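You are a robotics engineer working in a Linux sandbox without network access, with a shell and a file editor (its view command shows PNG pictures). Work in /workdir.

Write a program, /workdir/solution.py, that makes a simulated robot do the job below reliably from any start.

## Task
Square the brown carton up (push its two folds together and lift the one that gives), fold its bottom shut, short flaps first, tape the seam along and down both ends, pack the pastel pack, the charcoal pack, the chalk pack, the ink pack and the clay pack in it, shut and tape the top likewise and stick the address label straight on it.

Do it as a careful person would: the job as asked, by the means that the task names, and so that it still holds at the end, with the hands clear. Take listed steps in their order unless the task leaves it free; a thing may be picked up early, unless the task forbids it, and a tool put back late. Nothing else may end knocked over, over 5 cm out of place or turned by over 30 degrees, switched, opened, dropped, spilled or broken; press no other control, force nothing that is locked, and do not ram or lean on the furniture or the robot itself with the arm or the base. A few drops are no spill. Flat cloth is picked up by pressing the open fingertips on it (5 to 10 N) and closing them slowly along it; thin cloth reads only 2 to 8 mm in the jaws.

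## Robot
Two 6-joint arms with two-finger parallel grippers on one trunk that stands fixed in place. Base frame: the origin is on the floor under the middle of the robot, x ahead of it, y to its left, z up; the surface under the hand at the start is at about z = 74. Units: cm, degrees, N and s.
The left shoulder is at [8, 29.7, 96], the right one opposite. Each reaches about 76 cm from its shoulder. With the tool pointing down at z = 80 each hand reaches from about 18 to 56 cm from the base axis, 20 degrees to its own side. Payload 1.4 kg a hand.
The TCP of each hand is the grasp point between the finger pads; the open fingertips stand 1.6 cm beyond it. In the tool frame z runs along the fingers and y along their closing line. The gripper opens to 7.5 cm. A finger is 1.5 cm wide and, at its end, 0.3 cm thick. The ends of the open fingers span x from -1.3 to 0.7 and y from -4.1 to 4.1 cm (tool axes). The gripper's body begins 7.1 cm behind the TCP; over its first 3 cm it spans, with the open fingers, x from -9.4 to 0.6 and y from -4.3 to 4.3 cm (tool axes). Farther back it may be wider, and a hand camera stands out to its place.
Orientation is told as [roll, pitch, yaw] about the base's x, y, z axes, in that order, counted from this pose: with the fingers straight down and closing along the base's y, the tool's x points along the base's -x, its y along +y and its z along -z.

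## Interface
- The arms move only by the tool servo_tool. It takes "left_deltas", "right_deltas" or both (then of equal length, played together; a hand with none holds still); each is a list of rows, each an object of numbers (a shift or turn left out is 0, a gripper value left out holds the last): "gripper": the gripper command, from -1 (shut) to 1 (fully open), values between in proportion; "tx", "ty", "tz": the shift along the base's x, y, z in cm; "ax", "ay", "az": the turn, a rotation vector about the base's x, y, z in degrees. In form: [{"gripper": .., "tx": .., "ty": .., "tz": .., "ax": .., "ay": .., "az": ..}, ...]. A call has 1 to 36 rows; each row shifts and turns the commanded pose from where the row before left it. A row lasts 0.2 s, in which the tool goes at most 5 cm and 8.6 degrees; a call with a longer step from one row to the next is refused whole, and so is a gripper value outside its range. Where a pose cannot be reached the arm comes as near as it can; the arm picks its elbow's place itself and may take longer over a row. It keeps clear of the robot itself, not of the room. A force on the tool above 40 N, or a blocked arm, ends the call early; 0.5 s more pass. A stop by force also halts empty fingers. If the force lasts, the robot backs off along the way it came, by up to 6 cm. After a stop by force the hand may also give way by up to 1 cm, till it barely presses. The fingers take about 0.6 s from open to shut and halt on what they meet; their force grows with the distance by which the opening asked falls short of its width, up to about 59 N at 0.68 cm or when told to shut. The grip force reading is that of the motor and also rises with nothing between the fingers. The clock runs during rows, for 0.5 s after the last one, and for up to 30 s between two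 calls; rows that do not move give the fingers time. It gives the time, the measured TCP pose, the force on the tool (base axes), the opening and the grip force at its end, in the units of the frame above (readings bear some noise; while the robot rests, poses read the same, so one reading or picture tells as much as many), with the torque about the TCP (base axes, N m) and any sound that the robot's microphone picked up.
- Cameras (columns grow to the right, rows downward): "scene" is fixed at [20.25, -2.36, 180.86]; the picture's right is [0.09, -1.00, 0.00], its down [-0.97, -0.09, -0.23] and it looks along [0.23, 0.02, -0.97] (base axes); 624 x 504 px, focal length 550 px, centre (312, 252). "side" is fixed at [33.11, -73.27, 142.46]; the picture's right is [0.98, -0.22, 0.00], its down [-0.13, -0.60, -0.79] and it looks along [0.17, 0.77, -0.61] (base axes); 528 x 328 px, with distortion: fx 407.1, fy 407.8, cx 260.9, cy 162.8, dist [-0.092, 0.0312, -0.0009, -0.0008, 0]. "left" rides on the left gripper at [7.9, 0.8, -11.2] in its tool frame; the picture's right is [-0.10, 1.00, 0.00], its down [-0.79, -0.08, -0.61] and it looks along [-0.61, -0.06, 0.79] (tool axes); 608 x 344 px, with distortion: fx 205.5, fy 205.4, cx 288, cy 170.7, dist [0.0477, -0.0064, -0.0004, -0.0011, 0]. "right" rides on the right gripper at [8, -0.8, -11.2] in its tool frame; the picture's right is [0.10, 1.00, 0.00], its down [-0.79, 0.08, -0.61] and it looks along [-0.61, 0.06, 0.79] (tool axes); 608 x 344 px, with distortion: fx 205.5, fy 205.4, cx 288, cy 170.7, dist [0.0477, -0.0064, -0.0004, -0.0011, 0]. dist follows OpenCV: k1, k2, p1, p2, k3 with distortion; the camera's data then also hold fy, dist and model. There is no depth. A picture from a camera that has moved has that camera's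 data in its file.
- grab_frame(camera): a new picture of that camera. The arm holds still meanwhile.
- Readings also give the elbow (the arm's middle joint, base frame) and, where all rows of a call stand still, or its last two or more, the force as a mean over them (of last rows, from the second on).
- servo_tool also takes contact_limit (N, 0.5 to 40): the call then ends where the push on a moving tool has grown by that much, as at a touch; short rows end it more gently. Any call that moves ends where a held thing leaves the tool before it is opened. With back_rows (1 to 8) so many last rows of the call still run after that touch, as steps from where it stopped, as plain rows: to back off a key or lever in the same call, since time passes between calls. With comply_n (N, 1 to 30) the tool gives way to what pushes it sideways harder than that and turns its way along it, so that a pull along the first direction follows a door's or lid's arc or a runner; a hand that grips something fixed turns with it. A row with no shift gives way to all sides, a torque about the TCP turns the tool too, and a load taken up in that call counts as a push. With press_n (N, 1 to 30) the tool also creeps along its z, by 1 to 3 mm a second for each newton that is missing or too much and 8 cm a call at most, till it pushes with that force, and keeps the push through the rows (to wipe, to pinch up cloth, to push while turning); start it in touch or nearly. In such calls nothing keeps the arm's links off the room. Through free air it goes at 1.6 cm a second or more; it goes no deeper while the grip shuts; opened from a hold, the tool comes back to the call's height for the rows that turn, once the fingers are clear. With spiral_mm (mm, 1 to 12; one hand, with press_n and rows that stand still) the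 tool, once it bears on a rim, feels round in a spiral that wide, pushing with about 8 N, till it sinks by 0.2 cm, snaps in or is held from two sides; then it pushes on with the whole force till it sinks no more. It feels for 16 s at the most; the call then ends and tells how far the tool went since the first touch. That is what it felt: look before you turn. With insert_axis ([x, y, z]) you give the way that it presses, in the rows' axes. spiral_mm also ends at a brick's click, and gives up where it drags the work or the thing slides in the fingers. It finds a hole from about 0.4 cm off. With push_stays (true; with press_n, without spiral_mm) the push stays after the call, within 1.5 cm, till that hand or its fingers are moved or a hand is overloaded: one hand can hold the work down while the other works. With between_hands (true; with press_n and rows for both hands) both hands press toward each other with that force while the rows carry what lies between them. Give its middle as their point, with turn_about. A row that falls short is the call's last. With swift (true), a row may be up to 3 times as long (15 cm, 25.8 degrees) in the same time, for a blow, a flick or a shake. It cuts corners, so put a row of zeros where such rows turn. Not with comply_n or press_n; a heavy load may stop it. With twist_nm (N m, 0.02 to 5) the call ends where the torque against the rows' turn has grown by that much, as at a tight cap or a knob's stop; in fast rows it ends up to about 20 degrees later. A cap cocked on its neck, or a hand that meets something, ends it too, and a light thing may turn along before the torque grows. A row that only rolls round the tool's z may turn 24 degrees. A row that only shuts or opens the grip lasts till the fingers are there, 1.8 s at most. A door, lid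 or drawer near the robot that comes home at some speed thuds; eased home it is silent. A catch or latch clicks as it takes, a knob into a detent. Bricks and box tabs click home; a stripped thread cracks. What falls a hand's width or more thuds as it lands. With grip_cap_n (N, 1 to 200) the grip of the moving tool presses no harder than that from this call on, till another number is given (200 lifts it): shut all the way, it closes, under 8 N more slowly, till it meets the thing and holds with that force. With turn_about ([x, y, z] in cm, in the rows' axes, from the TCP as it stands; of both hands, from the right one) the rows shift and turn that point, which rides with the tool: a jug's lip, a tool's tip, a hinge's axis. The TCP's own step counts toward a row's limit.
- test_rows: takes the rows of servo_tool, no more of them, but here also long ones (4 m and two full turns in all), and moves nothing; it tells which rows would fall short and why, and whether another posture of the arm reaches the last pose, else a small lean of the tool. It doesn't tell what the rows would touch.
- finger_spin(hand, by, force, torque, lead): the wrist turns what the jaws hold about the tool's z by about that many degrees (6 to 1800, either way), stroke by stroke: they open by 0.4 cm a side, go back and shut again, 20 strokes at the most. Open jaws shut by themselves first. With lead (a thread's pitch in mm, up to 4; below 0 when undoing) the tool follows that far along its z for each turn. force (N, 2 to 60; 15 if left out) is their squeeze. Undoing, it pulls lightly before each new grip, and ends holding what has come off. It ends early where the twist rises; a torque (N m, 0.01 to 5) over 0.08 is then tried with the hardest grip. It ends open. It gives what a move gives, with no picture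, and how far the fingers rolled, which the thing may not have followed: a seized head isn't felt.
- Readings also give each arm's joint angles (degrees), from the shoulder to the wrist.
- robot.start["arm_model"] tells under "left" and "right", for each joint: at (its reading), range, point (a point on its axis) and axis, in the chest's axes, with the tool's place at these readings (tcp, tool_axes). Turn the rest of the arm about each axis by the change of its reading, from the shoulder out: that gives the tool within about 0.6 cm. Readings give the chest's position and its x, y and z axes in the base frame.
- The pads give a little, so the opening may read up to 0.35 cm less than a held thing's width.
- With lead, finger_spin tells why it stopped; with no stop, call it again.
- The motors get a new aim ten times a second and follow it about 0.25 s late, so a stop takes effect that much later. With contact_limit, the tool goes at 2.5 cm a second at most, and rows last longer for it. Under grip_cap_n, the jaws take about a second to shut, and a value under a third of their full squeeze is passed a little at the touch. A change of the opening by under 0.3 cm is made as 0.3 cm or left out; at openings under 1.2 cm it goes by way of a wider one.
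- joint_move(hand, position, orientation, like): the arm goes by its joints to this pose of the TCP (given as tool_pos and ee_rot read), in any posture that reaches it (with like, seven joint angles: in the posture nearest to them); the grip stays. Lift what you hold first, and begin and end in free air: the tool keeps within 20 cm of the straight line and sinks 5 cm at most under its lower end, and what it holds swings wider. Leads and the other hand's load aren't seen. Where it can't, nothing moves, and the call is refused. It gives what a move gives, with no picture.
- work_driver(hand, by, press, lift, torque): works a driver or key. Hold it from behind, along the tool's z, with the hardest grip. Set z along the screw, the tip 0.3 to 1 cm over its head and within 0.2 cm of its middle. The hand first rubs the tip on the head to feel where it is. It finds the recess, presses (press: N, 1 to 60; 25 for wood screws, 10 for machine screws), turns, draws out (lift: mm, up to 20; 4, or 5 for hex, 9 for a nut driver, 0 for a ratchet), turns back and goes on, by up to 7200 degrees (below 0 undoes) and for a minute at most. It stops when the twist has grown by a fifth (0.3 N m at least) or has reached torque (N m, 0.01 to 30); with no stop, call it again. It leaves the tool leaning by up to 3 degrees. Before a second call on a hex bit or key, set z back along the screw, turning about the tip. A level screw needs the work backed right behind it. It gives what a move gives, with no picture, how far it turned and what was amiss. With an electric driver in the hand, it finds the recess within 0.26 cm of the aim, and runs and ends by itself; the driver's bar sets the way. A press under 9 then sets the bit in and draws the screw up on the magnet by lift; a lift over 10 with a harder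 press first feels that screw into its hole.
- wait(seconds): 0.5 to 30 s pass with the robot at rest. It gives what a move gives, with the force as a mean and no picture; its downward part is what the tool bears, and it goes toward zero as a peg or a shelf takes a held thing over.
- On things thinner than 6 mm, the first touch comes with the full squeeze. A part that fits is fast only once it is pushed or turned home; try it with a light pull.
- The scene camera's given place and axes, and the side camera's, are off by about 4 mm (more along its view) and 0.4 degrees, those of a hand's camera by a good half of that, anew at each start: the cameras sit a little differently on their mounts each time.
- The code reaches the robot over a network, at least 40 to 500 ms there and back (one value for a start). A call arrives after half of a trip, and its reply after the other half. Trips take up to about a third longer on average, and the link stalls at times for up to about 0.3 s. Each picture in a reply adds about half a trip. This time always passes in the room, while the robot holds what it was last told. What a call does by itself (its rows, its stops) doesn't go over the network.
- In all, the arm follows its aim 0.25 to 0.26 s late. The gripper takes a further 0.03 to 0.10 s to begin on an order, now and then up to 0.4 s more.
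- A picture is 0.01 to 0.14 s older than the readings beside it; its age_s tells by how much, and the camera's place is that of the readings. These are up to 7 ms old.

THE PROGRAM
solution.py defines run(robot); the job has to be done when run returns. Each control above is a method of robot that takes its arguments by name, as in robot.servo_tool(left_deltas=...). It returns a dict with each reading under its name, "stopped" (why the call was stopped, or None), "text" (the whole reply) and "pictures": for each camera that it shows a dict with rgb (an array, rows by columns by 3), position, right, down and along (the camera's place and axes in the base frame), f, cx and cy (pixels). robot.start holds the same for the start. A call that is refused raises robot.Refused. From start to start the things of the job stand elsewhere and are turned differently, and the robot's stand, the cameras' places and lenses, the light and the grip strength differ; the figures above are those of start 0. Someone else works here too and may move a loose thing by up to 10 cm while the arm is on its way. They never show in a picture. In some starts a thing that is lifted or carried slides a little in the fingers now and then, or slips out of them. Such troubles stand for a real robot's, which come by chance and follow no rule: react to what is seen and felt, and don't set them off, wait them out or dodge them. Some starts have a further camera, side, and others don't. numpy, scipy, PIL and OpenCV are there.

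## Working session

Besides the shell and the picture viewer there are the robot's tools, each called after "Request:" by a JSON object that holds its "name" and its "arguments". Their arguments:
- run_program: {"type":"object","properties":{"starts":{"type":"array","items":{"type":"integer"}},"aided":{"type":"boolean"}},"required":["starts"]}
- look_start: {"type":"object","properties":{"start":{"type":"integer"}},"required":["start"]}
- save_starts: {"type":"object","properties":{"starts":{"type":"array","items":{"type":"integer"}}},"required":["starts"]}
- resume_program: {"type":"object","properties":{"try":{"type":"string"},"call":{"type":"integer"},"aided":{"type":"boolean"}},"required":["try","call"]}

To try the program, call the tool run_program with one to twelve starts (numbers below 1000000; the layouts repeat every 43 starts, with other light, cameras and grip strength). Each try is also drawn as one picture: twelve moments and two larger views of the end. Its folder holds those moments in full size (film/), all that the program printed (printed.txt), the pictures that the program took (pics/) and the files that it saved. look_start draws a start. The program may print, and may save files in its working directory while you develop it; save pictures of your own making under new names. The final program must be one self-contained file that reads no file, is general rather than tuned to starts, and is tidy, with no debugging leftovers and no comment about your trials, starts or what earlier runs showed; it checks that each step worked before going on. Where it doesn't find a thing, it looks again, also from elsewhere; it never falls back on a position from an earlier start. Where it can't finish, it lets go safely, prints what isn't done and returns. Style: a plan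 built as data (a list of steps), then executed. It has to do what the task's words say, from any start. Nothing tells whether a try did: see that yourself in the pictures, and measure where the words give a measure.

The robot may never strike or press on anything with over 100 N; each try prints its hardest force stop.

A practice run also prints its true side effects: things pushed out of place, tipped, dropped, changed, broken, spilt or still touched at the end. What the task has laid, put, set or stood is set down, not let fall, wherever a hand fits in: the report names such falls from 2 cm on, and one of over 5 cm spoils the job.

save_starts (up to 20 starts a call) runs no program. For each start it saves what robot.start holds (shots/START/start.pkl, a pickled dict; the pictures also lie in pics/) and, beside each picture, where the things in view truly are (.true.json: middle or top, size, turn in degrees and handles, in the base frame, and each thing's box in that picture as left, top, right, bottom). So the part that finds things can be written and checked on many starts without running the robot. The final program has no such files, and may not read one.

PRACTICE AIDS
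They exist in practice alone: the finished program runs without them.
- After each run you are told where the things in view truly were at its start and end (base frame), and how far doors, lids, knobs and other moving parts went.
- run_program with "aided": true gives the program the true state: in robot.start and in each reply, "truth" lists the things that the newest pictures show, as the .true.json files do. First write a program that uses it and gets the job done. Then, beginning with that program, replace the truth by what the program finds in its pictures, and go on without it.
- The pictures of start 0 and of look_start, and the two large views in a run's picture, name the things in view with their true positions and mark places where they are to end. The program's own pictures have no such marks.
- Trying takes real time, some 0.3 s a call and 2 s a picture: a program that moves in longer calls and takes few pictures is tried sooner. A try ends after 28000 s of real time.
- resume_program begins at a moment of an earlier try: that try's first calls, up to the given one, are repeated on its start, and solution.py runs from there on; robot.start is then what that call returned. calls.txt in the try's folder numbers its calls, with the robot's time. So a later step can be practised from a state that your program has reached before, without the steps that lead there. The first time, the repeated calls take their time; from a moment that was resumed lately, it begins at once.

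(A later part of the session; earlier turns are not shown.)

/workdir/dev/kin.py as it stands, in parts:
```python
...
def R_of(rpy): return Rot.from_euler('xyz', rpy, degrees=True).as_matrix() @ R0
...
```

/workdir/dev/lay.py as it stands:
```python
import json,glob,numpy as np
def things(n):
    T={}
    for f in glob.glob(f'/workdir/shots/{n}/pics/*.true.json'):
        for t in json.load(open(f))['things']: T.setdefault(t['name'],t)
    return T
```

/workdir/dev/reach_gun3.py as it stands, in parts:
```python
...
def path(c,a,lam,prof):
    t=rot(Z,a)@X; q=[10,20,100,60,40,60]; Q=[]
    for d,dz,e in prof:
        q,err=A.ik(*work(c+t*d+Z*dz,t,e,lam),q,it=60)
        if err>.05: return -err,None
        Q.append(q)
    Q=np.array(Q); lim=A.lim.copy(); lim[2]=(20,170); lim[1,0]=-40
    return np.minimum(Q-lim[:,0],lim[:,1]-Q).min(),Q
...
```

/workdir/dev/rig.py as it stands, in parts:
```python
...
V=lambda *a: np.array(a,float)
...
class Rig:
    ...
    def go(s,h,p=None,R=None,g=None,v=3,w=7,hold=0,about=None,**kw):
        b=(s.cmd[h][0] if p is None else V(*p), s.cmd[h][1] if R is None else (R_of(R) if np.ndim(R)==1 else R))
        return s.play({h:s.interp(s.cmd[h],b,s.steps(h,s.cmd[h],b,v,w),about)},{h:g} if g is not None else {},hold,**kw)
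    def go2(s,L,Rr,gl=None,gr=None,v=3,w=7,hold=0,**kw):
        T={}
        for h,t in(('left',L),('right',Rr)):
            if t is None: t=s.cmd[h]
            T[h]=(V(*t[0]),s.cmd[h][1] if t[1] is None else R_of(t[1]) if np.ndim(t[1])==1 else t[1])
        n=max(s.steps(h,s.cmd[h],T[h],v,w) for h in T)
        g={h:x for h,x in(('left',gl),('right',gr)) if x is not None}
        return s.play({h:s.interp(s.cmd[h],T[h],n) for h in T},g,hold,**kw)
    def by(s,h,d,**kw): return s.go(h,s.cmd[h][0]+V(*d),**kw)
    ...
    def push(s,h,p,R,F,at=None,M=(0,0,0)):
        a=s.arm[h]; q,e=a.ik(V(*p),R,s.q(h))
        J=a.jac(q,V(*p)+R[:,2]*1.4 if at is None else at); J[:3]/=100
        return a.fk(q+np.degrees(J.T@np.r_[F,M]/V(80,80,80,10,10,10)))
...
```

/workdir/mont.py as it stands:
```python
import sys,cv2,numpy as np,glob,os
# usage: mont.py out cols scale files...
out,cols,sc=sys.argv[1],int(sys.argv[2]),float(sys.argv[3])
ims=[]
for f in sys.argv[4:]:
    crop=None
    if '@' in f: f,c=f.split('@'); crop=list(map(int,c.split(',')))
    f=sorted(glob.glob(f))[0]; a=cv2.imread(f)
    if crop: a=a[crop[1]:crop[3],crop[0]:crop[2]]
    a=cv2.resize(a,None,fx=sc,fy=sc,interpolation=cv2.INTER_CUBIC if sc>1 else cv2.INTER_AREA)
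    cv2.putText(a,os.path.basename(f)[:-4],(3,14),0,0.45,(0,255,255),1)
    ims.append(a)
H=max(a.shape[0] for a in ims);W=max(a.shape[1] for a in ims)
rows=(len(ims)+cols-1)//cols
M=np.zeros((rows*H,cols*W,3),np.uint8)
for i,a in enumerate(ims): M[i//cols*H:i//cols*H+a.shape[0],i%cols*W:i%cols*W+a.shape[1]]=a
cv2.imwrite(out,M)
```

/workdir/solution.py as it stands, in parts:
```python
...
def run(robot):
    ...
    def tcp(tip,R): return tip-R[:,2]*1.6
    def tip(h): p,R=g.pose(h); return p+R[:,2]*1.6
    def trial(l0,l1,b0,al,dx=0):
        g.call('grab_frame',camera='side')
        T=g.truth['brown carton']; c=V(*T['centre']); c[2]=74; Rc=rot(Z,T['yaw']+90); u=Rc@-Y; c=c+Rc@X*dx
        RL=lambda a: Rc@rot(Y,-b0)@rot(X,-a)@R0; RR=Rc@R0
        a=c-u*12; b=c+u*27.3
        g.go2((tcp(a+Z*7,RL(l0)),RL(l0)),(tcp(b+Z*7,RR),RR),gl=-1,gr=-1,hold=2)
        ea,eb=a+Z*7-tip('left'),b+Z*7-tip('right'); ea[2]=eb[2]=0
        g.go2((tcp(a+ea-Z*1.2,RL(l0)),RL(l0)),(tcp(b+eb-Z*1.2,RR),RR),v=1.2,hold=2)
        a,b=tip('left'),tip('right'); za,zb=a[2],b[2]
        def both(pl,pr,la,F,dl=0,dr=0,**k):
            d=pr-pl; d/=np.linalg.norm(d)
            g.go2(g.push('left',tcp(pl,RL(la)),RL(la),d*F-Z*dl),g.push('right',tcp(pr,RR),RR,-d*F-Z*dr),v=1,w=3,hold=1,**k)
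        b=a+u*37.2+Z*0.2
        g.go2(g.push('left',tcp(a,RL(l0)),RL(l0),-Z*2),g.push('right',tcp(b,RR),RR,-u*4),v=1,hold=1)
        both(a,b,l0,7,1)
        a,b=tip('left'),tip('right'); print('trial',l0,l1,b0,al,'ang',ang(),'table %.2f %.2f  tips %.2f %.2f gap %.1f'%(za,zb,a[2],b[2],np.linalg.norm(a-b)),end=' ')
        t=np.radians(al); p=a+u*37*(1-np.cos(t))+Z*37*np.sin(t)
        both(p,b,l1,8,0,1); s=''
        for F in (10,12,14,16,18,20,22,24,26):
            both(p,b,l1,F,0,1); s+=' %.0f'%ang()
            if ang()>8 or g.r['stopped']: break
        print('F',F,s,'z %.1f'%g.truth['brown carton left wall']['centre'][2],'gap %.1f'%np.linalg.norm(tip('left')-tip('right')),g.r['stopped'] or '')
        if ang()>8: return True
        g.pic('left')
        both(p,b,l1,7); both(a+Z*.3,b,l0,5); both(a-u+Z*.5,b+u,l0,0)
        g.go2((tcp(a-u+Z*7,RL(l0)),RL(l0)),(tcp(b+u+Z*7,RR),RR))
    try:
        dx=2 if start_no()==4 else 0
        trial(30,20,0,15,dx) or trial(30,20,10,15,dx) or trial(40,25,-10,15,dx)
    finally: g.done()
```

Request:
{"name": "run_program", "arguments": {"starts": [4,33,16], "aided": true}}

```text
start 4: the program ran to its end; ended at 55 s after 27 calls; force stops 0; side effects: parcel is still touched; parcel left is still touched; parcel back is still touched; picture: runs/017_start4/film.png
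truly, at the start (base frame, cm): brown carton middle [40.5, 5.5, 74.2], turned -90.0 degrees; pastel pack middle [35.9, 23.8, 75.2], turned -16.0 degrees; brown carton inside top [36.0, 5.5, 81.8], turned -90.0 degrees; charcoal pack middle [31.1, 35.8, 75.1], turned -125.0 degrees; chalk pack middle [58.0, 35.6, 75.4], turned -139.0 degrees; ink pack middle [47.5, 28.8, 76.0], turned 31.0 degrees; clay pack middle [60.2, 21.6, 75.2], turned 34.0 degrees; address label middle [64.5, -21.0, 81.5], turned -90.0 degrees; red tape gun middle [42.4, -29.6, 76.9], turned 2.0 degrees; yellow t-shirt middle [48.1, -52.8, 77.2], its own corners (two of the hem, then the upper outer ends) [[48.9, -64.4, 74.2], [51.4, -50.5, 74.1], [43.4, -51.8, 74.1], [50.9, -56.8, 76.3]], the middle of its top edge [47.1, -60.8, 77.8], 20% lying open; brown carton left bottom flap middle [32.0, 9.0, 74.8], turned to 0.0 degrees (shut 90.0, open 0.0); brown carton left wall middle [40.5, 9.0, 74.8], turned to 2.0 degrees (shut 90.0, open 0.0); brown carton left top flap middle [49.0, 9.0, 74.8], turned to 0.0 degrees (shut 90.0, open 0.0); brown carton front bottom flap middle [31.6, 5.5, 74.2], turned to 0.0 degrees (shut 90.0, open 0.0); brown carton right bottom flap middle [32.0, -13.0, 74.4], turned to -0.0 degrees (shut 90.0, open 0.0); brown carton front top flap middle [49.4, 5.5, 74.2], turned to 0.0 degrees (shut 90.0, open 0.0)
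truly, at the end (base frame, cm): brown carton middle [40.1, 7.1, 78.4], turned -91.0 degrees; pastel pack middle [35.9, 23.8, 75.2], turned -16.0 degrees; brown carton inside top [35.6, 4.2, 85.5], turned -91.0 degrees; charcoal pack middle [31.1, 35.8, 75.1], turned -125.0 degrees; chalk pack middle [58.0, 35.6, 75.4], turned -139.0 degrees; ink pack middle [47.5, 28.8, 76.0], turned 31.0 degrees; clay pack middle [60.2, 21.6, 75.2], turned 34.0 degrees; address label middle [64.5, -21.0, 81.5], turned -90.0 degrees; brown carton left wall middle [40.2, 9.8, 83.9], turned to 29.0 degrees (shut 90.0, open 0.0); brown carton left top flap middle [48.7, 9.6, 83.9], turned to -0.0 degrees (shut 90.0, open 0.0); red tape gun middle [42.4, -29.6, 76.9], turned 2.0 degrees; brown carton back wall middle [39.9, -7.9, 80.4], turned to 151.0 degrees (shut 90.0, open 0.0); brown carton back top flap middle [48.8, -8.0, 80.4], turned to -0.0 degrees (shut 90.0, open 0.0); brown carton left bottom flap middle [31.7, 9.9, 83.9], turned to -0.0 degrees (shut 90.0, open 0.0); brown carton front top flap middle [49.0, 7.0, 78.4], turned to -0.0 degrees (shut 90.0, open 0.0); brown carton back bottom flap middle [31.0, -7.8, 80.4], turned to -0.1 degrees (shut 90.0, open 0.0)
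truly, parts that move: brown carton left bottom flap turns from 90 (shut) to 0 (open) degrees: 0 at the start, 0 to 0 on the way, -0 at the end; brown carton left wall turns from 90 (shut) to 0 (open) degrees: 2 at the start, 2 to 29 on the way, 29 at the end; brown carton left top flap turns from 90 (shut) to 0 (open) degrees: 0 at the start, 0 to 0 on the way, -0 at the end; brown carton front bottom flap turns from 90 (shut) to 0 (open) degrees: 0 at the start, 0 to 0 on the way, 0 at the end; brown carton right bottom flap turns from 90 (shut) to 0 (open) degrees: -0 at the start, -0 to -0 on the way, -0 at the end; brown carton front top flap turns from 90 (shut) to 0 (open) degrees: 0 at the start, 0 to 0 on the way, -0 at the end; brown carton right wall turns from 90 (shut) to 0 (open) degrees: 2 at the start, 2 to 29 on the way, 29 at the end; brown carton right top flap turns from 90 (shut) to 0 (open) degrees: -0 at the start, -0 to 0.6 on the way, 0.5 at the end
trial 30 20 0 15 ang 2.0 table 74.31 73.97  tips 74.42 74.15 gap 37.1 F 26  2 2 2 2 2 2 2 2 4 z 81.3 gap 36.4 
trial 30 20 10 15 ang 6.1 table 74.27 73.96  tips 74.37 74.58 gap 37.1 F 10  29 z 83.9 gap 36.4

start 33: the program ran to its end; ended at 26 s after 14 calls; force stops 0; side effects: parcel is still touched; parcel left is still touched; parcel back is still touched; picture: runs/017_start33/film.png
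truly, at the start (base frame, cm): brown carton middle [45.7, 9.4, 74.2], turned -87.0 degrees; pastel pack middle [47.9, 31.4, 75.2], turned -123.0 degrees; brown carton inside top [41.2, 9.1, 81.8], turned -87.0 degrees; charcoal pack middle [35.6, 31.7, 75.1], turned 169.0 degrees; chalk pack middle [63.8, 10.4, 75.4], turned 27.0 degrees; ink pack middle [44.9, 42.2, 76.0], turned 73.0 degrees; clay pack middle [64.4, 23.1, 75.2], turned 26.0 degrees; address label middle [68.4, -13.6, 81.5], turned -78.0 degrees; yellow t-shirt middle [48.1, -47.8, 77.2], its own corners (two of the hem, then the upper outer ends) [[48.9, -59.4, 74.2], [51.4, -45.5, 74.1], [43.4, -46.8, 74.1], [50.9, -51.8, 76.3]], the middle of its top edge [47.0, -55.8, 77.8], 20% lying open; red tape gun middle [42.7, -25.2, 76.9], turned -7.0 degrees; brown carton left bottom flap middle [37.0, 12.5, 74.8], turned to 0.0 degrees (shut 90.0, open 0.0); brown carton front bottom flap middle [36.8, 8.9, 74.2], turned to 0.0 degrees (shut 90.0, open 0.0); brown carton left wall middle [45.5, 12.9, 74.8], turned to 2.0 degrees (shut 90.0, open 0.0); brown carton right bottom flap middle [38.1, -9.5, 74.4], turned to -0.0 degrees (shut 90.0, open 0.0); brown carton left top flap middle [54.0, 13.3, 74.8], turned to 0.0 degrees (shut 90.0, open 0.0); brown carton back bottom flap middle [37.5, -6.0, 75.1], turned to 0.0 degrees (shut 90.0, open 0.0)
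truly, at the end (base frame, cm): brown carton middle [45.2, 10.0, 78.3], turned -85.0 degrees; pastel pack middle [47.9, 31.4, 75.2], turned -123.0 degrees; brown carton inside top [41.0, 6.7, 85.4], turned -85.0 degrees; charcoal pack middle [35.6, 31.7, 75.1], turned 169.0 degrees; chalk pack middle [63.8, 10.4, 75.4], turned 27.0 degrees; ink pack middle [44.9, 42.2, 76.0], turned 73.0 degrees; clay pack middle [64.4, 23.1, 75.2], turned 26.0 degrees; address label middle [68.4, -13.6, 81.5], turned -78.0 degrees; brown carton left wall middle [45.0, 12.7, 83.6], turned to 28.6 degrees (shut 90.0, open 0.0); red tape gun middle [42.7, -25.3, 76.9], turned -8.0 degrees; brown carton left top flap middle [53.4, 13.4, 83.6], turned to -0.0 degrees (shut 90.0, open 0.0); brown carton back wall middle [46.5, -5.0, 80.4], turned to 151.4 degrees (shut 90.0, open 0.0); brown carton left bottom flap middle [36.5, 12.0, 83.6], turned to -0.0 degrees (shut 90.0, open 0.0); brown carton back top flap middle [55.3, -4.3, 80.4], turned to -0.3 degrees (shut 90.0, open 0.0); brown carton front top flap middle [54.1, 10.7, 78.3], turned to -0.0 degrees (shut 90.0, open 0.0); brown carton back bottom flap middle [37.6, -5.8, 80.4], turned to -0.0 degrees (shut 90.0, open 0.0)
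truly, parts that move: brown carton left bottom flap turns from 90 (shut) to 0 (open) degrees: 0 at the start, 0 to 0 on the way, -0 at the end; brown carton front bottom flap turns from 90 (shut) to 0 (open) degrees: 0 at the start, 0 to 0 on the way, 0 at the end; brown carton left wall turns from 90 (shut) to 0 (open) degrees: 2 at the start, 2 to 28.6 on the way, 28.6 at the end; brown carton right bottom flap turns from 90 (shut) to 0 (open) degrees: -0 at the start, -0 to -0 on the way, -0 at the end; brown carton left top flap turns from 90 (shut) to 0 (open) degrees: 0 at the start, 0 to 0 on the way, -0 at the end; brown carton back bottom flap turns from 90 (shut) to 0 (open) degrees: 0 at the start, 0 to 0 on the way, -0 at the end; brown carton right wall turns from 90 (shut) to 0 (open) degrees: 2 at the start, 2 to 28.5 on the way, 28.5 at the end; brown carton back wall turns from 90 (shut) to 0 (open) degrees: 178 at the start, 151.4 to 178 on the way, 151.4 at the end
trial 30 20 0 15 ang 2.0 table 73.89 74.15  tips 74.01 74.75 gap 36.6 F 24  2 2 2 2 2 2 2 28 z 83.6 gap 34.4

start 16: the program ran to its end; ended at 23 s after 14 calls; force stops 0; side effects: parcel is still touched; parcel back is still touched; parcel left is still touched; picture: runs/017_start16/film.png
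truly, at the start (base frame, cm): brown carton middle [50.5, 5.5, 74.2], turned -90.0 degrees; pastel pack middle [38.3, 22.4, 75.2], turned 107.0 degrees; brown carton inside top [46.0, 5.5, 81.8], turned -90.0 degrees; charcoal pack middle [44.0, 35.0, 75.1], turned -93.0 degrees; chalk pack middle [48.6, 22.9, 75.4], turned -11.0 degrees; ink pack middle [53.8, 36.6, 76.0], turned -18.0 degrees; clay pack middle [74.2, 21.0, 75.2], turned -14.0 degrees; address label middle [74.5, -21.0, 81.5], turned -90.0 degrees; brown carton back bottom flap middle [41.6, -9.5, 75.1], turned to 0.0 degrees (shut 90.0, open 0.0); brown carton front bottom flap middle [41.6, 5.5, 74.2], turned to 0.0 degrees (shut 90.0, open 0.0); brown carton right bottom flap middle [42.0, -13.0, 74.4], turned to -0.0 degrees (shut 90.0, open 0.0); brown carton left bottom flap middle [42.0, 9.0, 74.8], turned to 0.0 degrees (shut 90.0, open 0.0); brown carton back wall middle [50.5, -9.5, 75.1], turned to 178.0 degrees (shut 90.0, open 0.0); brown carton right wall middle [50.5, -13.0, 74.4], turned to 2.0 degrees (shut 90.0, open 0.0); brown carton left wall middle [50.5, 9.0, 74.8], turned to 2.0 degrees (shut 90.0, open 0.0); brown carton left top flap middle [59.0, 9.0, 74.8], turned to 0.0 degrees (shut 90.0, open 0.0)
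truly, at the end (base frame, cm): brown carton middle [50.7, 6.3, 78.4], turned -88.0 degrees; pastel pack middle [38.3, 22.4, 75.2], turned 107.0 degrees; brown carton inside top [46.3, 3.3, 85.5], turned -88.0 degrees; charcoal pack middle [44.0, 35.0, 75.1], turned -93.0 degrees; chalk pack middle [48.4, 23.0, 75.4], turned -13.0 degrees; ink pack middle [53.8, 36.6, 76.0], turned -18.0 degrees; clay pack middle [74.2, 21.0, 75.2], turned -14.0 degrees; address label middle [74.5, -21.0, 81.5], turned -90.0 degrees; brown carton left wall middle [50.6, 9.0, 83.7], turned to 28.5 degrees (shut 90.0, open 0.0); brown carton right wall middle [51.2, -11.4, 75.0], turned to 28.5 degrees (shut 90.0, open 0.0); red tape gun middle [52.4, -29.6, 76.9], turned 2.0 degrees; brown carton back wall middle [51.1, -8.7, 80.3], turned to 151.5 degrees (shut 90.0, open 0.0); brown carton left top flap middle [59.1, 9.2, 83.7], turned to -0.0 degrees (shut 90.0, open 0.0); brown carton right bottom flap middle [42.7, -11.6, 75.0], turned to 0.3 degrees (shut 90.0, open 0.0); brown carton left bottom flap middle [42.1, 8.8, 83.7], turned to -0.0 degrees (shut 90.0, open 0.0); brown carton back top flap middle [60.0, -8.5, 80.3], turned to -0.3 degrees (shut 90.0, open 0.0)
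truly, parts that move: brown carton back bottom flap turns from 90 (shut) to 0 (open) degrees: 0 at the start, 0 to 0 on the way, 0 at the end; brown carton front bottom flap turns from 90 (shut) to 0 (open) degrees: 0 at the start, 0 to 0 on the way, 0 at the end; brown carton right bottom flap turns from 90 (shut) to 0 (open) degrees: -0 at the start, -0 to 0.3 on the way, 0.3 at the end; brown carton left bottom flap turns from 90 (shut) to 0 (open) degrees: 0 at the start, 0 to 0 on the way, -0 at the end; brown carton back wall turns from 90 (shut) to 0 (open) degrees: 178 at the start, 151.5 to 178 on the way, 151.5 at the end; brown carton right wall turns from 90 (shut) to 0 (open) degrees: 2 at the start, 2 to 28.5 on the way, 28.5 at the end; brown carton left wall turns from 90 (shut) to 0 (open) degrees: 2 at the start, 2 to 28.5 on the way, 28.5 at the end; brown carton left top flap turns from 90 (shut) to 0 (open) degrees: 0 at the start, 0 to 0 on the way, -0 at the end
trial 30 20 0 15 ang 2.0 table 74.18 74.37  tips 74.30 75.07 gap 36.1 F 24  2 2 2 2 2 2 2 28 z 83.7 gap 33.7
```

```bash
cd /workdir; python - <<'E'
import sys; sys.path.insert(0,'/workdir/dev')
from rig import *
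for run in ('017_start4','017_start33','017_start16','010_start39'):
    arm,log=pickle.load(open(f'runs/{run}/log.pkl','rb')); print(run)
    for l in log[:19]:
        r=l['r']; T={t['name']:t for t in r['truth']}
        tip=lambda h:np.round(V(*r[h+'_tool_pos'])+R_of(r[h+'_ee_rot'])[:,2]*1.6,2)
        if l['n']>3: print(l['n'],r['clock'],tip('left'),r['left_ee_rot'],r['left_force'][1],tip('right'),r['right_ee_rot'][0],r['right_force'][1],[(T[k]['centre'][2],T[k]['now']) for k in ('brown carton left wall','brown carton back wall') if k in T])
E
python mont.py v/a.png 1 3.5 'runs/017_start4/p*left.png@180,20,420,240'
```

```text
017_start4
4 8.9 [43.   17.78 74.32] [-29.2, 0.2, 0.2] 1.4 [ 42.89 -19.73  74.1 ] 0.4 -4.5 [(74.8, 2.0), (75.1, 178.0)]
5 10.9 [42.91 17.45 74.42] [-29.5, 0.3, -0.1] 8.0 [ 42.81 -19.6   74.15] 0.6 -6.5 [(74.8, 2.0), (75.1, 178.0)]
6 14.2 [42.2  16.73 82.4 ] [-19.9, 1.6, -0.1] 8.7 [ 42.82 -19.63  74.16] 0.4 -7.3 [(81.0, 2.0), (77.4, 178.0)]
7 15.8 [42.24 16.64 82.55] [-19.8, 1.7, 0.0] 11.4 [ 42.81 -19.57  74.16] 0.5 -10.5 [(81.1, 2.0), (77.4, 178.0)]
8 17.5 [42.38 16.54 82.74] [-19.9, 1.5, -0.1] 13.1 [ 42.8  -19.53  74.16] 0.6 -12.0 [(81.2, 2.0), (77.5, 178.0)]
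9 19.2 [42.36 16.5  82.76] [-20.0, 1.6, -0.2] 14.5 [ 42.79 -19.48  74.16] 0.7 -13.4 [(81.2, 2.0), (77.5, 178.0)]
10 20.8 [42.36 16.45 82.79] [-20.0, 1.6, -0.2] 15.9 [ 42.79 -19.41  74.16] 0.8 -15.8 [(81.2, 2.0), (77.5, 178.0)]
11 22.4 [42.39 16.39 82.83] [-20.1, 1.6, -0.2] 18.4 [ 42.77 -19.34  74.16] 0.9 -17.9 [(81.3, 2.0), (77.5, 178.0)]
12 24.1 [42.35 16.32 82.86] [-20.2, 1.5, -0.3] 20.4 [ 42.77 -19.29  74.18] 1.0 -20.9 [(81.3, 2.0), (77.5, 178.0)]
13 25.7 [42.34 16.28 82.87] [-20.2, 1.5, -0.4] 21.5 [ 42.82 -19.22  74.19] 1.1 -20.5 [(81.3, 2.0), (77.5, 178.0)]
14 27.4 [42.31 16.27 82.87] [-20.0, 1.6, -0.4] 21.4 [ 42.94 -19.13  74.15] 1.3 -21.6 [(81.2, 2.0), (77.4, 178.0)]
15 29.0 [42.28 16.26 82.82] [-19.7, 1.6, -0.5] 21.8 [ 43.01 -19.05  74.16] 1.4 -22.2 [(81.3, 3.6), (77.5, 176.4)]
17 33.2 [42.49 16.39 82.94] [-19.2, 1.2, -0.1] 5.9 [ 42.88 -19.22  74.15] 1.1 -5.5 [(83.2, 24.5), (79.3, 155.5)]
18 36.5 [43.28 17.83 75.22] [-27.5, -0.8, 0.4] 5.1 [ 42.8  -19.31  74.13] 0.9 -6.1 [(75.4, 3.7), (75.4, 176.3)]
19 38.5 [43.48 18.35 75.32] [-29.3, -1.2, 0.4] -1.0 [ 42.91 -20.05  74.14] 0.4 1.5 [(75.1, 4.2), (75.7, 175.8)]
20 40.3 [42.67 18.41 80.1 ] [-29.2, 0.8, 0.3] -0.6 [ 42.55 -20.27  80.01] 0.2 0.9 [(75.1, 4.2), (75.7, 175.8)]
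22 42.8 [42.51 18.7  80.24] [-29.6, -8.2, -0.8] -1.1 [ 41.91 -20.4   80.28] 0.1 1.5 [(75.1, 4.2), (75.7, 175.8)]
017_start33
4 8.8 [45.84 21.47 73.92] [-29.4, -0.2, 3.2] -0.1 [ 48.01 -15.6   74.66] 1.3 -6.2 [(74.9, 2.0), (75.4, 178.0)]
5 10.8 [45.66 21.06 74.01] [-29.7, 0.1, 2.9] 6.5 [ 48.04 -15.45  74.75] 1.4 -8.1 [(74.9, 2.0), (75.5, 178.0)]
6 13.9 [45.33 20.23 81.98] [-20.5, 1.2, 2.5] 8.4 [ 47.95 -15.51  75.15] 0.9 -10.1 [(81.1, 2.0), (78.0, 178.0)]
7 15.4 [45.2  20.13 82.11] [-20.2, 1.5, 2.7] 10.3 [ 48.   -15.42  75.14] 1.0 -13.0 [(81.2, 2.0), (78.1, 178.0)]
8 17.0 [45.23 20.06 82.12] [-20.3, 1.4, 2.7] 12.6 [ 48.   -15.34  75.2 ] 1.1 -13.9 [(81.3, 2.0), (78.1, 178.0)]
9 18.5 [45.26 19.99 82.12] [-20.3, 1.4, 2.6] 14.6 [ 47.97 -15.27  75.19] 1.2 -14.7 [(81.3, 2.0), (78.1, 178.0)]
10 20.0 [45.29 19.94 82.15] [-20.4, 1.3, 2.6] 15.1 [ 47.98 -15.19  75.2 ] 1.3 -17.0 [(81.3, 2.0), (78.1, 178.0)]
11 21.5 [45.28 19.88 82.16] [-20.5, 1.3, 2.6] 17.9 [ 47.98 -15.13  75.23] 1.4 -19.0 [(81.3, 2.0), (78.1, 178.0)]
12 23.1 [45.31 19.81 82.21] [-20.5, 1.3, 2.5] 20.3 [ 47.99 -15.06  75.24] 1.5 -21.2 [(81.3, 2.0), (78.1, 178.0)]
13 24.6 [45.31 19.72 82.24] [-20.6, 1.3, 2.5] 20.4 [ 48.   -14.97  75.26] 1.6 -21.0 [(81.3, 2.0), (78.1, 177.9)]
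14 26.1 [45.16 19.17 82.49] [-20.8, 1.5, 2.0] 21.0 [ 47.91 -14.39  75.5 ] 2.3 -22.7 [(83.6, 28.5), (80.4, 151.5)]
017_start16
4 8.2 [51.35 17.69 74.19] [-28.8, -0.5, -0.1] 1.3 [ 51.62 -18.97  74.99] 1.7 -2.9 [(74.9, 2.0), (75.4, 178.0)]
5 9.9 [51.32 17.36 74.3 ] [-29.1, -0.5, -0.2] 5.1 [ 51.6  -18.77  75.07] 1.9 -7.1 [(74.9, 2.0), (75.5, 178.0)]
6 12.8 [50.97 16.56 81.57] [-19.8, 1.7, 0.1] 8.9 [ 51.93 -18.89  75.52] 0.8 -9.7 [(80.7, 2.0), (77.9, 178.0)]
7 14.1 [51.18 16.42 82.29] [-19.9, 1.4, 0.3] 10.4 [ 52.04 -18.75  75.65] 1.0 -11.8 [(81.4, 2.0), (78.2, 178.0)]
8 15.4 [51.15 16.35 82.34] [-19.9, 1.4, 0.3] 12.1 [ 52.06 -18.68  75.61] 1.1 -12.4 [(81.4, 2.0), (78.2, 178.0)]
9 16.7 [51.29 16.25 82.47] [-20.1, 1.1, 0.2] 14.2 [ 52.11 -18.58  75.66] 1.2 -14.8 [(81.5, 2.0), (78.2, 178.0)]
10 18.0 [51.28 16.17 82.5 ] [-20.1, 1.1, 0.2] 15.3 [ 52.16 -18.47  75.71] 1.3 -16.5 [(81.5, 2.0), (78.2, 178.0)]
11 19.3 [51.24 16.09 82.49] [-20.2, 1.1, 0.2] 18.1 [ 52.09 -18.4   75.73] 1.4 -18.9 [(81.5, 2.0), (78.2, 178.0)]
12 20.6 [51.23 16.02 82.5 ] [-20.2, 1.2, 0.2] 19.5 [ 52.13 -18.31  75.75] 1.5 -20.2 [(81.5, 2.0), (78.2, 178.0)]
13 21.9 [51.21 15.94 82.52] [-20.3, 1.1, 0.1] 21.1 [ 52.13 -18.2   75.76] 1.6 -21.0 [(81.5, 2.0), (78.2, 178.0)]
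14 23.3 [51.21 15.34 82.92] [-20.6, 0.9, 0.3] 20.5 [ 52.15 -17.62  75.8 ] 2.3 -21.5 [(83.7, 28.5), (80.3, 151.5)]
010_start39
4 8.9 [31.22 15.43 74.43] [-35.8, -0.2, 9.6] 1.8 [ 38.79 -23.59  74.8 ] 4.9 0.8 [(74.8, 2.0), (75.1, 178.0)]
5 9.9 [31.22 15.43 74.43] [-35.8, -0.2, 9.6] 0.9 [ 38.52 -23.63  74.87] 4.9 0.8 [(74.8, 2.0), (75.1, 178.0)]
6 12.3 [31.22 15.43 74.43] [-35.8, -0.2, 9.6] 1.6 [ 37.86 -21.02  74.83] 0.9 -4.8 [(74.9, 2.0), (75.1, 178.0)]
9 15.3 [31.25 15.18 74.49] [-32.7, 0.3, 9.8] 6.4 [ 37.9  -20.8   75.12] 13.3 -6.0 [(74.9, 2.0), (75.2, 178.0)]
10 16.9 [31.26 15.06 74.55] [-32.6, 0.2, 9.7] 11.7 [ 37.77 -20.68  75.13] 13.7 -11.0 [(74.9, 2.0), (75.1, 178.0)]
11 18.6 [31.29 14.94 74.6 ] [-32.8, 0.1, 9.7] 16.7 [ 37.67 -20.59  75.09] 13.9 -14.8 [(74.9, 2.0), (75.1, 178.0)]
12 20.2 [31.35 14.85 74.66] [-33.0, 0.1, 9.6] 20.6 [ 37.6  -20.5   75.11] 14.2 -19.6 [(74.9, 2.0), (75.1, 178.0)]
13 21.8 [31.39 14.75 74.7 ] [-33.2, 0.0, 9.6] 24.9 [ 37.54 -20.42  75.14] 14.4 -24.4 [(74.9, 2.0), (75.1, 178.0)]
14 23.4 [31.25 15.17 74.47] [-32.3, 0.2, 9.7] 3.7 [ 37.75 -20.85  75.03] 13.4 -2.6 [(74.9, 2.1), (75.1, 177.9)]
17 28.4 [30.96 15.13 75.8 ] [-32.1, 0.5, 9.3] 2.0 [ 37.02 -20.84  74.88] 13.8 -2.6 [(76.0, 4.4), (75.5, 175.6)]
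18 33.2 [30.87 15.21 77.7 ] [-31.9, 0.3, 9.1] 2.4 [ 36.43 -20.8   74.93] 14.5 -2.1 [(77.5, 6.7), (76.2, 173.3)]
```

View /workdir/v/a.png

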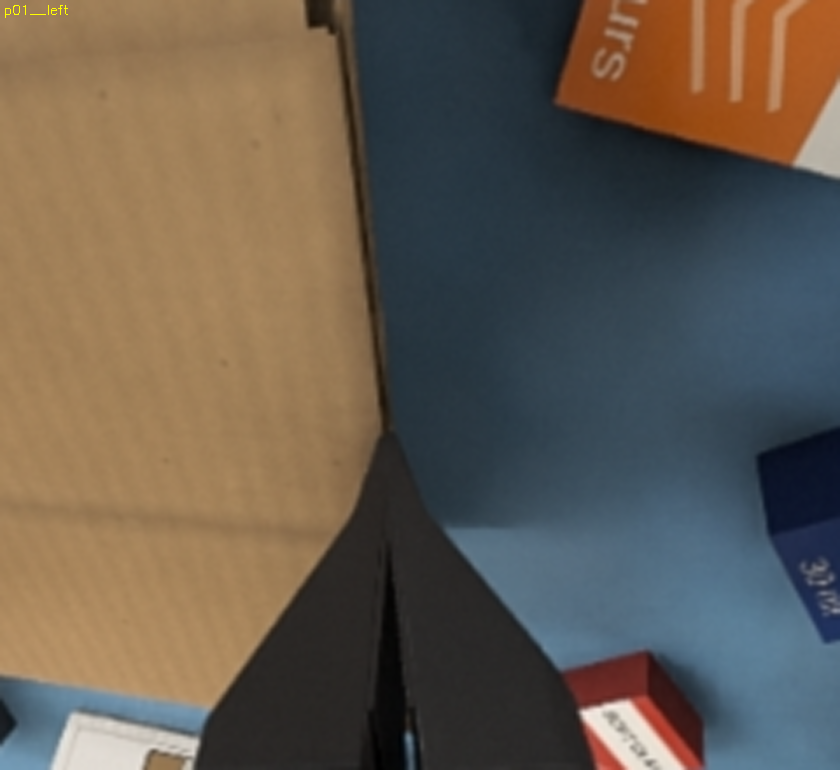

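```bash
cd /workdir
python - <<'E'
s=open('/workdir/solution.py').read()
s=s.replace("def trial(l0,l1,b0,al,dx=0):","def trial(l0,l1,hh,al,dx=0,b0=0):").replace("l0,l1,b0,al,'ang'","l0,l1,hh,al,'ang'")
s=s.replace("""        b=a+u*37.2+Z*0.2
        g.go2(g.push('left',tcp(a,RL(l0)),RL(l0),-Z*2),g.push('right',tcp(b,RR),RR,-u*4),v=1,hold=1)
        both(a,b,l0,7,1)
""","""        g.by('left',Z*1.0)
        for k in range(8):
            e=za+hh-tip('left')[2]
            if e<0.07: break
            g.by('left',Z*min(e,0.35),hold=1)
        a=tip('left'); b=a+u*37.2; b[2]=zb+0.1; print('steps',k,'h %.2f'%(a[2]-za),end=' ')
        g.go('right',*g.push('right',tcp(b,RR),RR,-u*3-Z*1),v=1,hold=1)
        both(a,b,l0,7,0,1)
""").replace("(10,12,14,16,18,20,22,24,26)","(8,10,12,14,16,18,20,22,24)")
s=s.replace("trial(30,20,0,15,dx) or trial(30,20,10,15,dx) or trial(40,25,-10,15,dx)","trial(25,55,0.4,15,dx) or trial(25,55,0.25,15,dx) or trial(25,55,0.55,15,dx)")
open('/workdir/solution.py','w').write(s)
E
```

```text
(no output)
```

Request:
{"name": "run_program", "arguments": {"starts": [4,33,16], "aided": true}}

```text
start 4: the program ran to its end; ended at 33 s after 19 calls; force stops 0; side effects: parcel is still touched; parcel left is still touched; parcel back is still touched; picture: runs/018_start4/film.png
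truly, at the start (base frame, cm): brown carton middle [40.5, 5.5, 74.2], turned -90.0 degrees; pastel pack middle [35.9, 23.8, 75.2], turned -16.0 degrees; brown carton inside top [36.0, 5.5, 81.8], turned -90.0 degrees; charcoal pack middle [31.1, 35.8, 75.1], turned -125.0 degrees; chalk pack middle [58.0, 35.6, 75.4], turned -139.0 degrees; ink pack middle [47.5, 28.8, 76.0], turned 31.0 degrees; clay pack middle [60.2, 21.6, 75.2], turned 34.0 degrees; address label middle [64.5, -21.0, 81.5], turned -90.0 degrees; red tape gun middle [42.4, -29.6, 76.9], turned 2.0 degrees; yellow t-shirt middle [48.1, -52.8, 77.2], its own corners (two of the hem, then the upper outer ends) [[48.9, -64.4, 74.2], [51.4, -50.5, 74.1], [43.4, -51.8, 74.1], [50.9, -56.8, 76.3]], the middle of its top edge [47.1, -60.8, 77.8], 20% lying open; brown carton left bottom flap middle [32.0, 9.0, 74.8], turned to 0.0 degrees (shut 90.0, open 0.0); brown carton left wall middle [40.5, 9.0, 74.8], turned to 2.0 degrees (shut 90.0, open 0.0); brown carton left top flap middle [49.0, 9.0, 74.8], turned to 0.0 degrees (shut 90.0, open 0.0); brown carton front bottom flap middle [31.6, 5.5, 74.2], turned to 0.0 degrees (shut 90.0, open 0.0); brown carton right bottom flap middle [32.0, -13.0, 74.4], turned to -0.0 degrees (shut 90.0, open 0.0); brown carton front top flap middle [49.4, 5.5, 74.2], turned to 0.0 degrees (shut 90.0, open 0.0)
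truly, at the end (base frame, cm): brown carton middle [39.7, 6.2, 77.8], turned -88.0 degrees; pastel pack middle [35.9, 23.8, 75.2], turned -16.0 degrees; brown carton inside top [35.3, 3.6, 85.0], turned -88.0 degrees; charcoal pack middle [31.1, 35.8, 75.1], turned -125.0 degrees; chalk pack middle [58.0, 35.6, 75.4], turned -139.0 degrees; ink pack middle [47.5, 28.8, 76.0], turned 31.0 degrees; clay pack middle [60.2, 21.6, 75.2], turned 34.0 degrees; address label middle [64.5, -21.0, 81.5], turned -90.0 degrees; brown carton left wall middle [39.6, 9.1, 82.3], turned to 22.8 degrees (shut 90.0, open 0.0); red tape gun middle [42.4, -29.6, 76.9], turned 2.0 degrees; brown carton left top flap middle [48.1, 9.3, 82.3], turned to -0.0 degrees (shut 90.0, open 0.0); brown carton back wall middle [40.1, -8.9, 79.1], turned to 157.1 degrees (shut 90.0, open 0.0); brown carton back top flap middle [49.0, -8.6, 79.1], turned to -0.0 degrees (shut 90.0, open 0.0); brown carton left bottom flap middle [31.1, 8.8, 82.3], turned to 0.0 degrees (shut 90.0, open 0.0); brown carton front top flap middle [48.6, 6.5, 77.8], turned to 0.0 degrees (shut 90.0, open 0.0); brown carton back bottom flap middle [31.2, -9.1, 79.1], turned to 0.0 degrees (shut 90.0, open 0.0)
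truly, parts that move: brown carton left bottom flap turns from 90 (shut) to 0 (open) degrees: 0 at the start, 0 to 0 on the way, 0 at the end; brown carton left wall turns from 90 (shut) to 0 (open) degrees: 2 at the start, 2 to 22.8 on the way, 22.8 at the end; brown carton left top flap turns from 90 (shut) to 0 (open) degrees: 0 at the start, 0 to 0 on the way, -0 at the end; brown carton front bottom flap turns from 90 (shut) to 0 (open) degrees: 0 at the start, 0 to 0 on the way, 0 at the end; brown carton right bottom flap turns from 90 (shut) to 0 (open) degrees: -0 at the start, -0 to -0 on the way, -0 at the end; brown carton front top flap turns from 90 (shut) to 0 (open) degrees: 0 at the start, 0 to 0 on the way, 0 at the end; brown carton right wall turns from 90 (shut) to 0 (open) degrees: 2 at the start, 2 to 22.8 on the way, 22.8 at the end; brown carton right top flap turns from 90 (shut) to 0 (open) degrees: -0 at the start, -0 to -0 on the way, 0 at the end
steps 7 h 0.47 trial 25 55 0.4 15 ang 2.0 table 74.25 73.97  tips 74.65 74.03 gap 37.1 F 16  2 2 2 7 23 z 82.3 gap 36.4

start 33: the program ran to its end; ended at 35 s after 21 calls; force stops 0; side effects: parcel is still touched; parcel left is still touched; parcel back is still touched; picture: runs/018_start33/film.png
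truly, at the start (base frame, cm): brown carton middle [45.7, 9.4, 74.2], turned -87.0 degrees; pastel pack middle [47.9, 31.4, 75.2], turned -123.0 degrees; brown carton inside top [41.2, 9.1, 81.8], turned -87.0 degrees; charcoal pack middle [35.6, 31.7, 75.1], turned 169.0 degrees; chalk pack middle [63.8, 10.4, 75.4], turned 27.0 degrees; ink pack middle [44.9, 42.2, 76.0], turned 73.0 degrees; clay pack middle [64.4, 23.1, 75.2], turned 26.0 degrees; address label middle [68.4, -13.6, 81.5], turned -78.0 degrees; yellow t-shirt middle [48.1, -47.8, 77.2], its own corners (two of the hem, then the upper outer ends) [[48.9, -59.4, 74.2], [51.4, -45.5, 74.1], [43.4, -46.8, 74.1], [50.9, -51.8, 76.3]], the middle of its top edge [47.0, -55.8, 77.8], 20% lying open; red tape gun middle [42.7, -25.2, 76.9], turned -7.0 degrees; brown carton left bottom flap middle [37.0, 12.5, 74.8], turned to 0.0 degrees (shut 90.0, open 0.0); brown carton front bottom flap middle [36.8, 8.9, 74.2], turned to 0.0 degrees (shut 90.0, open 0.0); brown carton left wall middle [45.5, 12.9, 74.8], turned to 2.0 degrees (shut 90.0, open 0.0); brown carton right bottom flap middle [38.1, -9.5, 74.4], turned to -0.0 degrees (shut 90.0, open 0.0); brown carton left top flap middle [54.0, 13.3, 74.8], turned to 0.0 degrees (shut 90.0, open 0.0); brown carton back bottom flap middle [37.5, -6.0, 75.1], turned to 0.0 degrees (shut 90.0, open 0.0)
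truly, at the end (base frame, cm): brown carton middle [45.4, 10.5, 78.3], turned -87.0 degrees; pastel pack middle [47.9, 31.4, 75.2], turned -123.0 degrees; brown carton inside top [41.1, 7.4, 85.4], turned -87.0 degrees; charcoal pack middle [35.6, 31.7, 75.1], turned 169.0 degrees; chalk pack middle [63.8, 10.4, 75.4], turned 27.0 degrees; ink pack middle [44.9, 42.2, 76.0], turned 73.0 degrees; clay pack middle [64.4, 23.1, 75.2], turned 26.0 degrees; address label middle [68.4, -13.6, 81.5], turned -78.0 degrees; brown carton left wall middle [45.2, 13.2, 83.4], turned to 26.9 degrees (shut 90.0, open 0.0); red tape gun middle [42.7, -25.3, 76.9], turned -8.0 degrees; brown carton back wall middle [46.3, -4.6, 80.0], turned to 153.1 degrees (shut 90.0, open 0.0); brown carton left top flap middle [53.7, 13.7, 83.4], turned to -0.0 degrees (shut 90.0, open 0.0); brown carton left bottom flap middle [36.8, 12.7, 83.4], turned to -0.0 degrees (shut 90.0, open 0.0); brown carton back top flap middle [55.2, -4.1, 80.0], turned to 0.0 degrees (shut 90.0, open 0.0); brown carton back bottom flap middle [37.4, -5.1, 80.0], turned to -0.0 degrees (shut 90.0, open 0.0); brown carton front top flap middle [54.3, 11.0, 78.3], turned to 0.7 degrees (shut 90.0, open 0.0)
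truly, parts that move: brown carton left bottom flap turns from 90 (shut) to 0 (open) degrees: 0 at the start, 0 to 0 on the way, -0 at the end; brown carton front bottom flap turns from 90 (shut) to 0 (open) degrees: 0 at the start, 0 to 0 on the way, 0 at the end; brown carton left wall turns from 90 (shut) to 0 (open) degrees: 2 at the start, 2 to 26.9 on the way, 26.9 at the end; brown carton right bottom flap turns from 90 (shut) to 0 (open) degrees: -0 at the start, -0 to -0 on the way, -0 at the end; brown carton left top flap turns from 90 (shut) to 0 (open) degrees: 0 at the start, 0 to 0 on the way, -0 at the end; brown carton back bottom flap turns from 90 (shut) to 0 (open) degrees: 0 at the start, 0 to 0 on the way, -0 at the end; brown carton right wall turns from 90 (shut) to 0 (open) degrees: 2 at the start, 2 to 26.9 on the way, 26.9 at the end; brown carton back wall turns from 90 (shut) to 0 (open) degrees: 178 at the start, 153.1 to 178 on the way, 153.1 at the end
steps 7 h 0.37 trial 25 55 0.4 15 ang 2.0 table 73.90 74.12  tips 74.24 74.52 gap 36.5 F 18  2 2 2 2 2 27 z 83.4 gap 35.1

start 16: the program ran to its end; ended at 70 s after 48 calls; force stops 0; side effects: parcel is still touched; parcel left is still touched; parcel back is still touched; picture: runs/018_start16/film.png
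truly, at the start (base frame, cm): brown carton middle [50.5, 5.5, 74.2], turned -90.0 degrees; pastel pack middle [38.3, 22.4, 75.2], turned 107.0 degrees; brown carton inside top [46.0, 5.5, 81.8], turned -90.0 degrees; charcoal pack middle [44.0, 35.0, 75.1], turned -93.0 degrees; chalk pack middle [48.6, 22.9, 75.4], turned -11.0 degrees; ink pack middle [53.8, 36.6, 76.0], turned -18.0 degrees; clay pack middle [74.2, 21.0, 75.2], turned -14.0 degrees; address label middle [74.5, -21.0, 81.5], turned -90.0 degrees; brown carton back bottom flap middle [41.6, -9.5, 75.1], turned to 0.0 degrees (shut 90.0, open 0.0); brown carton front bottom flap middle [41.6, 5.5, 74.2], turned to 0.0 degrees (shut 90.0, open 0.0); brown carton right bottom flap middle [42.0, -13.0, 74.4], turned to -0.0 degrees (shut 90.0, open 0.0); brown carton left bottom flap middle [42.0, 9.0, 74.8], turned to 0.0 degrees (shut 90.0, open 0.0); brown carton back wall middle [50.5, -9.5, 75.1], turned to 178.0 degrees (shut 90.0, open 0.0); brown carton right wall middle [50.5, -13.0, 74.4], turned to 2.0 degrees (shut 90.0, open 0.0); brown carton left wall middle [50.5, 9.0, 74.8], turned to 2.0 degrees (shut 90.0, open 0.0); brown carton left top flap middle [59.0, 9.0, 74.8], turned to 0.0 degrees (shut 90.0, open 0.0)
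truly, at the end (base frame, cm): brown carton middle [50.6, 7.5, 77.5], turned -88.0 degrees; pastel pack middle [38.3, 22.4, 75.2], turned 107.0 degrees; brown carton inside top [46.2, 5.0, 84.8], turned -88.0 degrees; charcoal pack middle [44.0, 35.0, 75.1], turned -93.0 degrees; chalk pack middle [47.6, 23.4, 75.4], turned -20.0 degrees; ink pack middle [53.8, 36.6, 76.0], turned -18.0 degrees; clay pack middle [74.2, 21.0, 75.2], turned -14.0 degrees; address label middle [74.5, -21.0, 81.5], turned -90.0 degrees; brown carton right wall middle [51.2, -10.5, 74.8], turned to 22.8 degrees (shut 90.0, open 0.0); brown carton left wall middle [50.5, 10.5, 81.9], turned to 22.8 degrees (shut 90.0, open 0.0); brown carton back wall middle [51.1, -7.5, 79.2], turned to 157.2 degrees (shut 90.0, open 0.0); red tape gun middle [52.4, -29.6, 76.9], turned 2.0 degrees; brown carton right bottom flap middle [42.7, -10.7, 74.8], turned to 0.0 degrees (shut 90.0, open 0.0); brown carton left top flap middle [59.0, 10.7, 81.9], turned to 0.1 degrees (shut 90.0, open 0.0); brown carton left bottom flap middle [42.0, 10.2, 81.9], turned to 0.0 degrees (shut 90.0, open 0.0); brown carton back bottom flap middle [42.2, -7.8, 79.2], turned to -0.0 degrees (shut 90.0, open 0.0)
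truly, parts that move: brown carton back bottom flap turns from 90 (shut) to 0 (open) degrees: 0 at the start, 0 to 0 on the way, -0 at the end; brown carton front bottom flap turns from 90 (shut) to 0 (open) degrees: 0 at the start, 0 to 0 on the way, 0 at the end; brown carton right bottom flap turns from 90 (shut) to 0 (open) degrees: -0 at the start, -0 to -0 on the way, 0 at the end; brown carton left bottom flap turns from 90 (shut) to 0 (open) degrees: 0 at the start, 0 to 0 on the way, 0 at the end; brown carton back wall turns from 90 (shut) to 0 (open) degrees: 178 at the start, 157.2 to 178 on the way, 157.2 at the end; brown carton right wall turns from 90 (shut) to 0 (open) degrees: 2 at the start, 2 to 22.8 on the way, 22.8 at the end; brown carton left wall turns from 90 (shut) to 0 (open) degrees: 2 at the start, 2 to 22.8 on the way, 22.8 at the end; brown carton left top flap turns from 90 (shut) to 0 (open) degrees: 0 at the start, 0 to 0.1 on the way, 0.1 at the end
steps 7 h 0.35 trial 25 55 0.4 15 ang 2.0 table 74.15 74.41  tips 74.32 74.12 gap 36.2 F 24  2 2 2 2 2 2 2 2 2 z 80.4 gap 35.3 
steps 7 h 0.19 trial 25 55 0.25 15 ang 2.0 table 74.11 73.93  tips 74.30 74.32 gap 36.2 F 16  2 2 2 2 23 z 81.9 gap 35.2
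```

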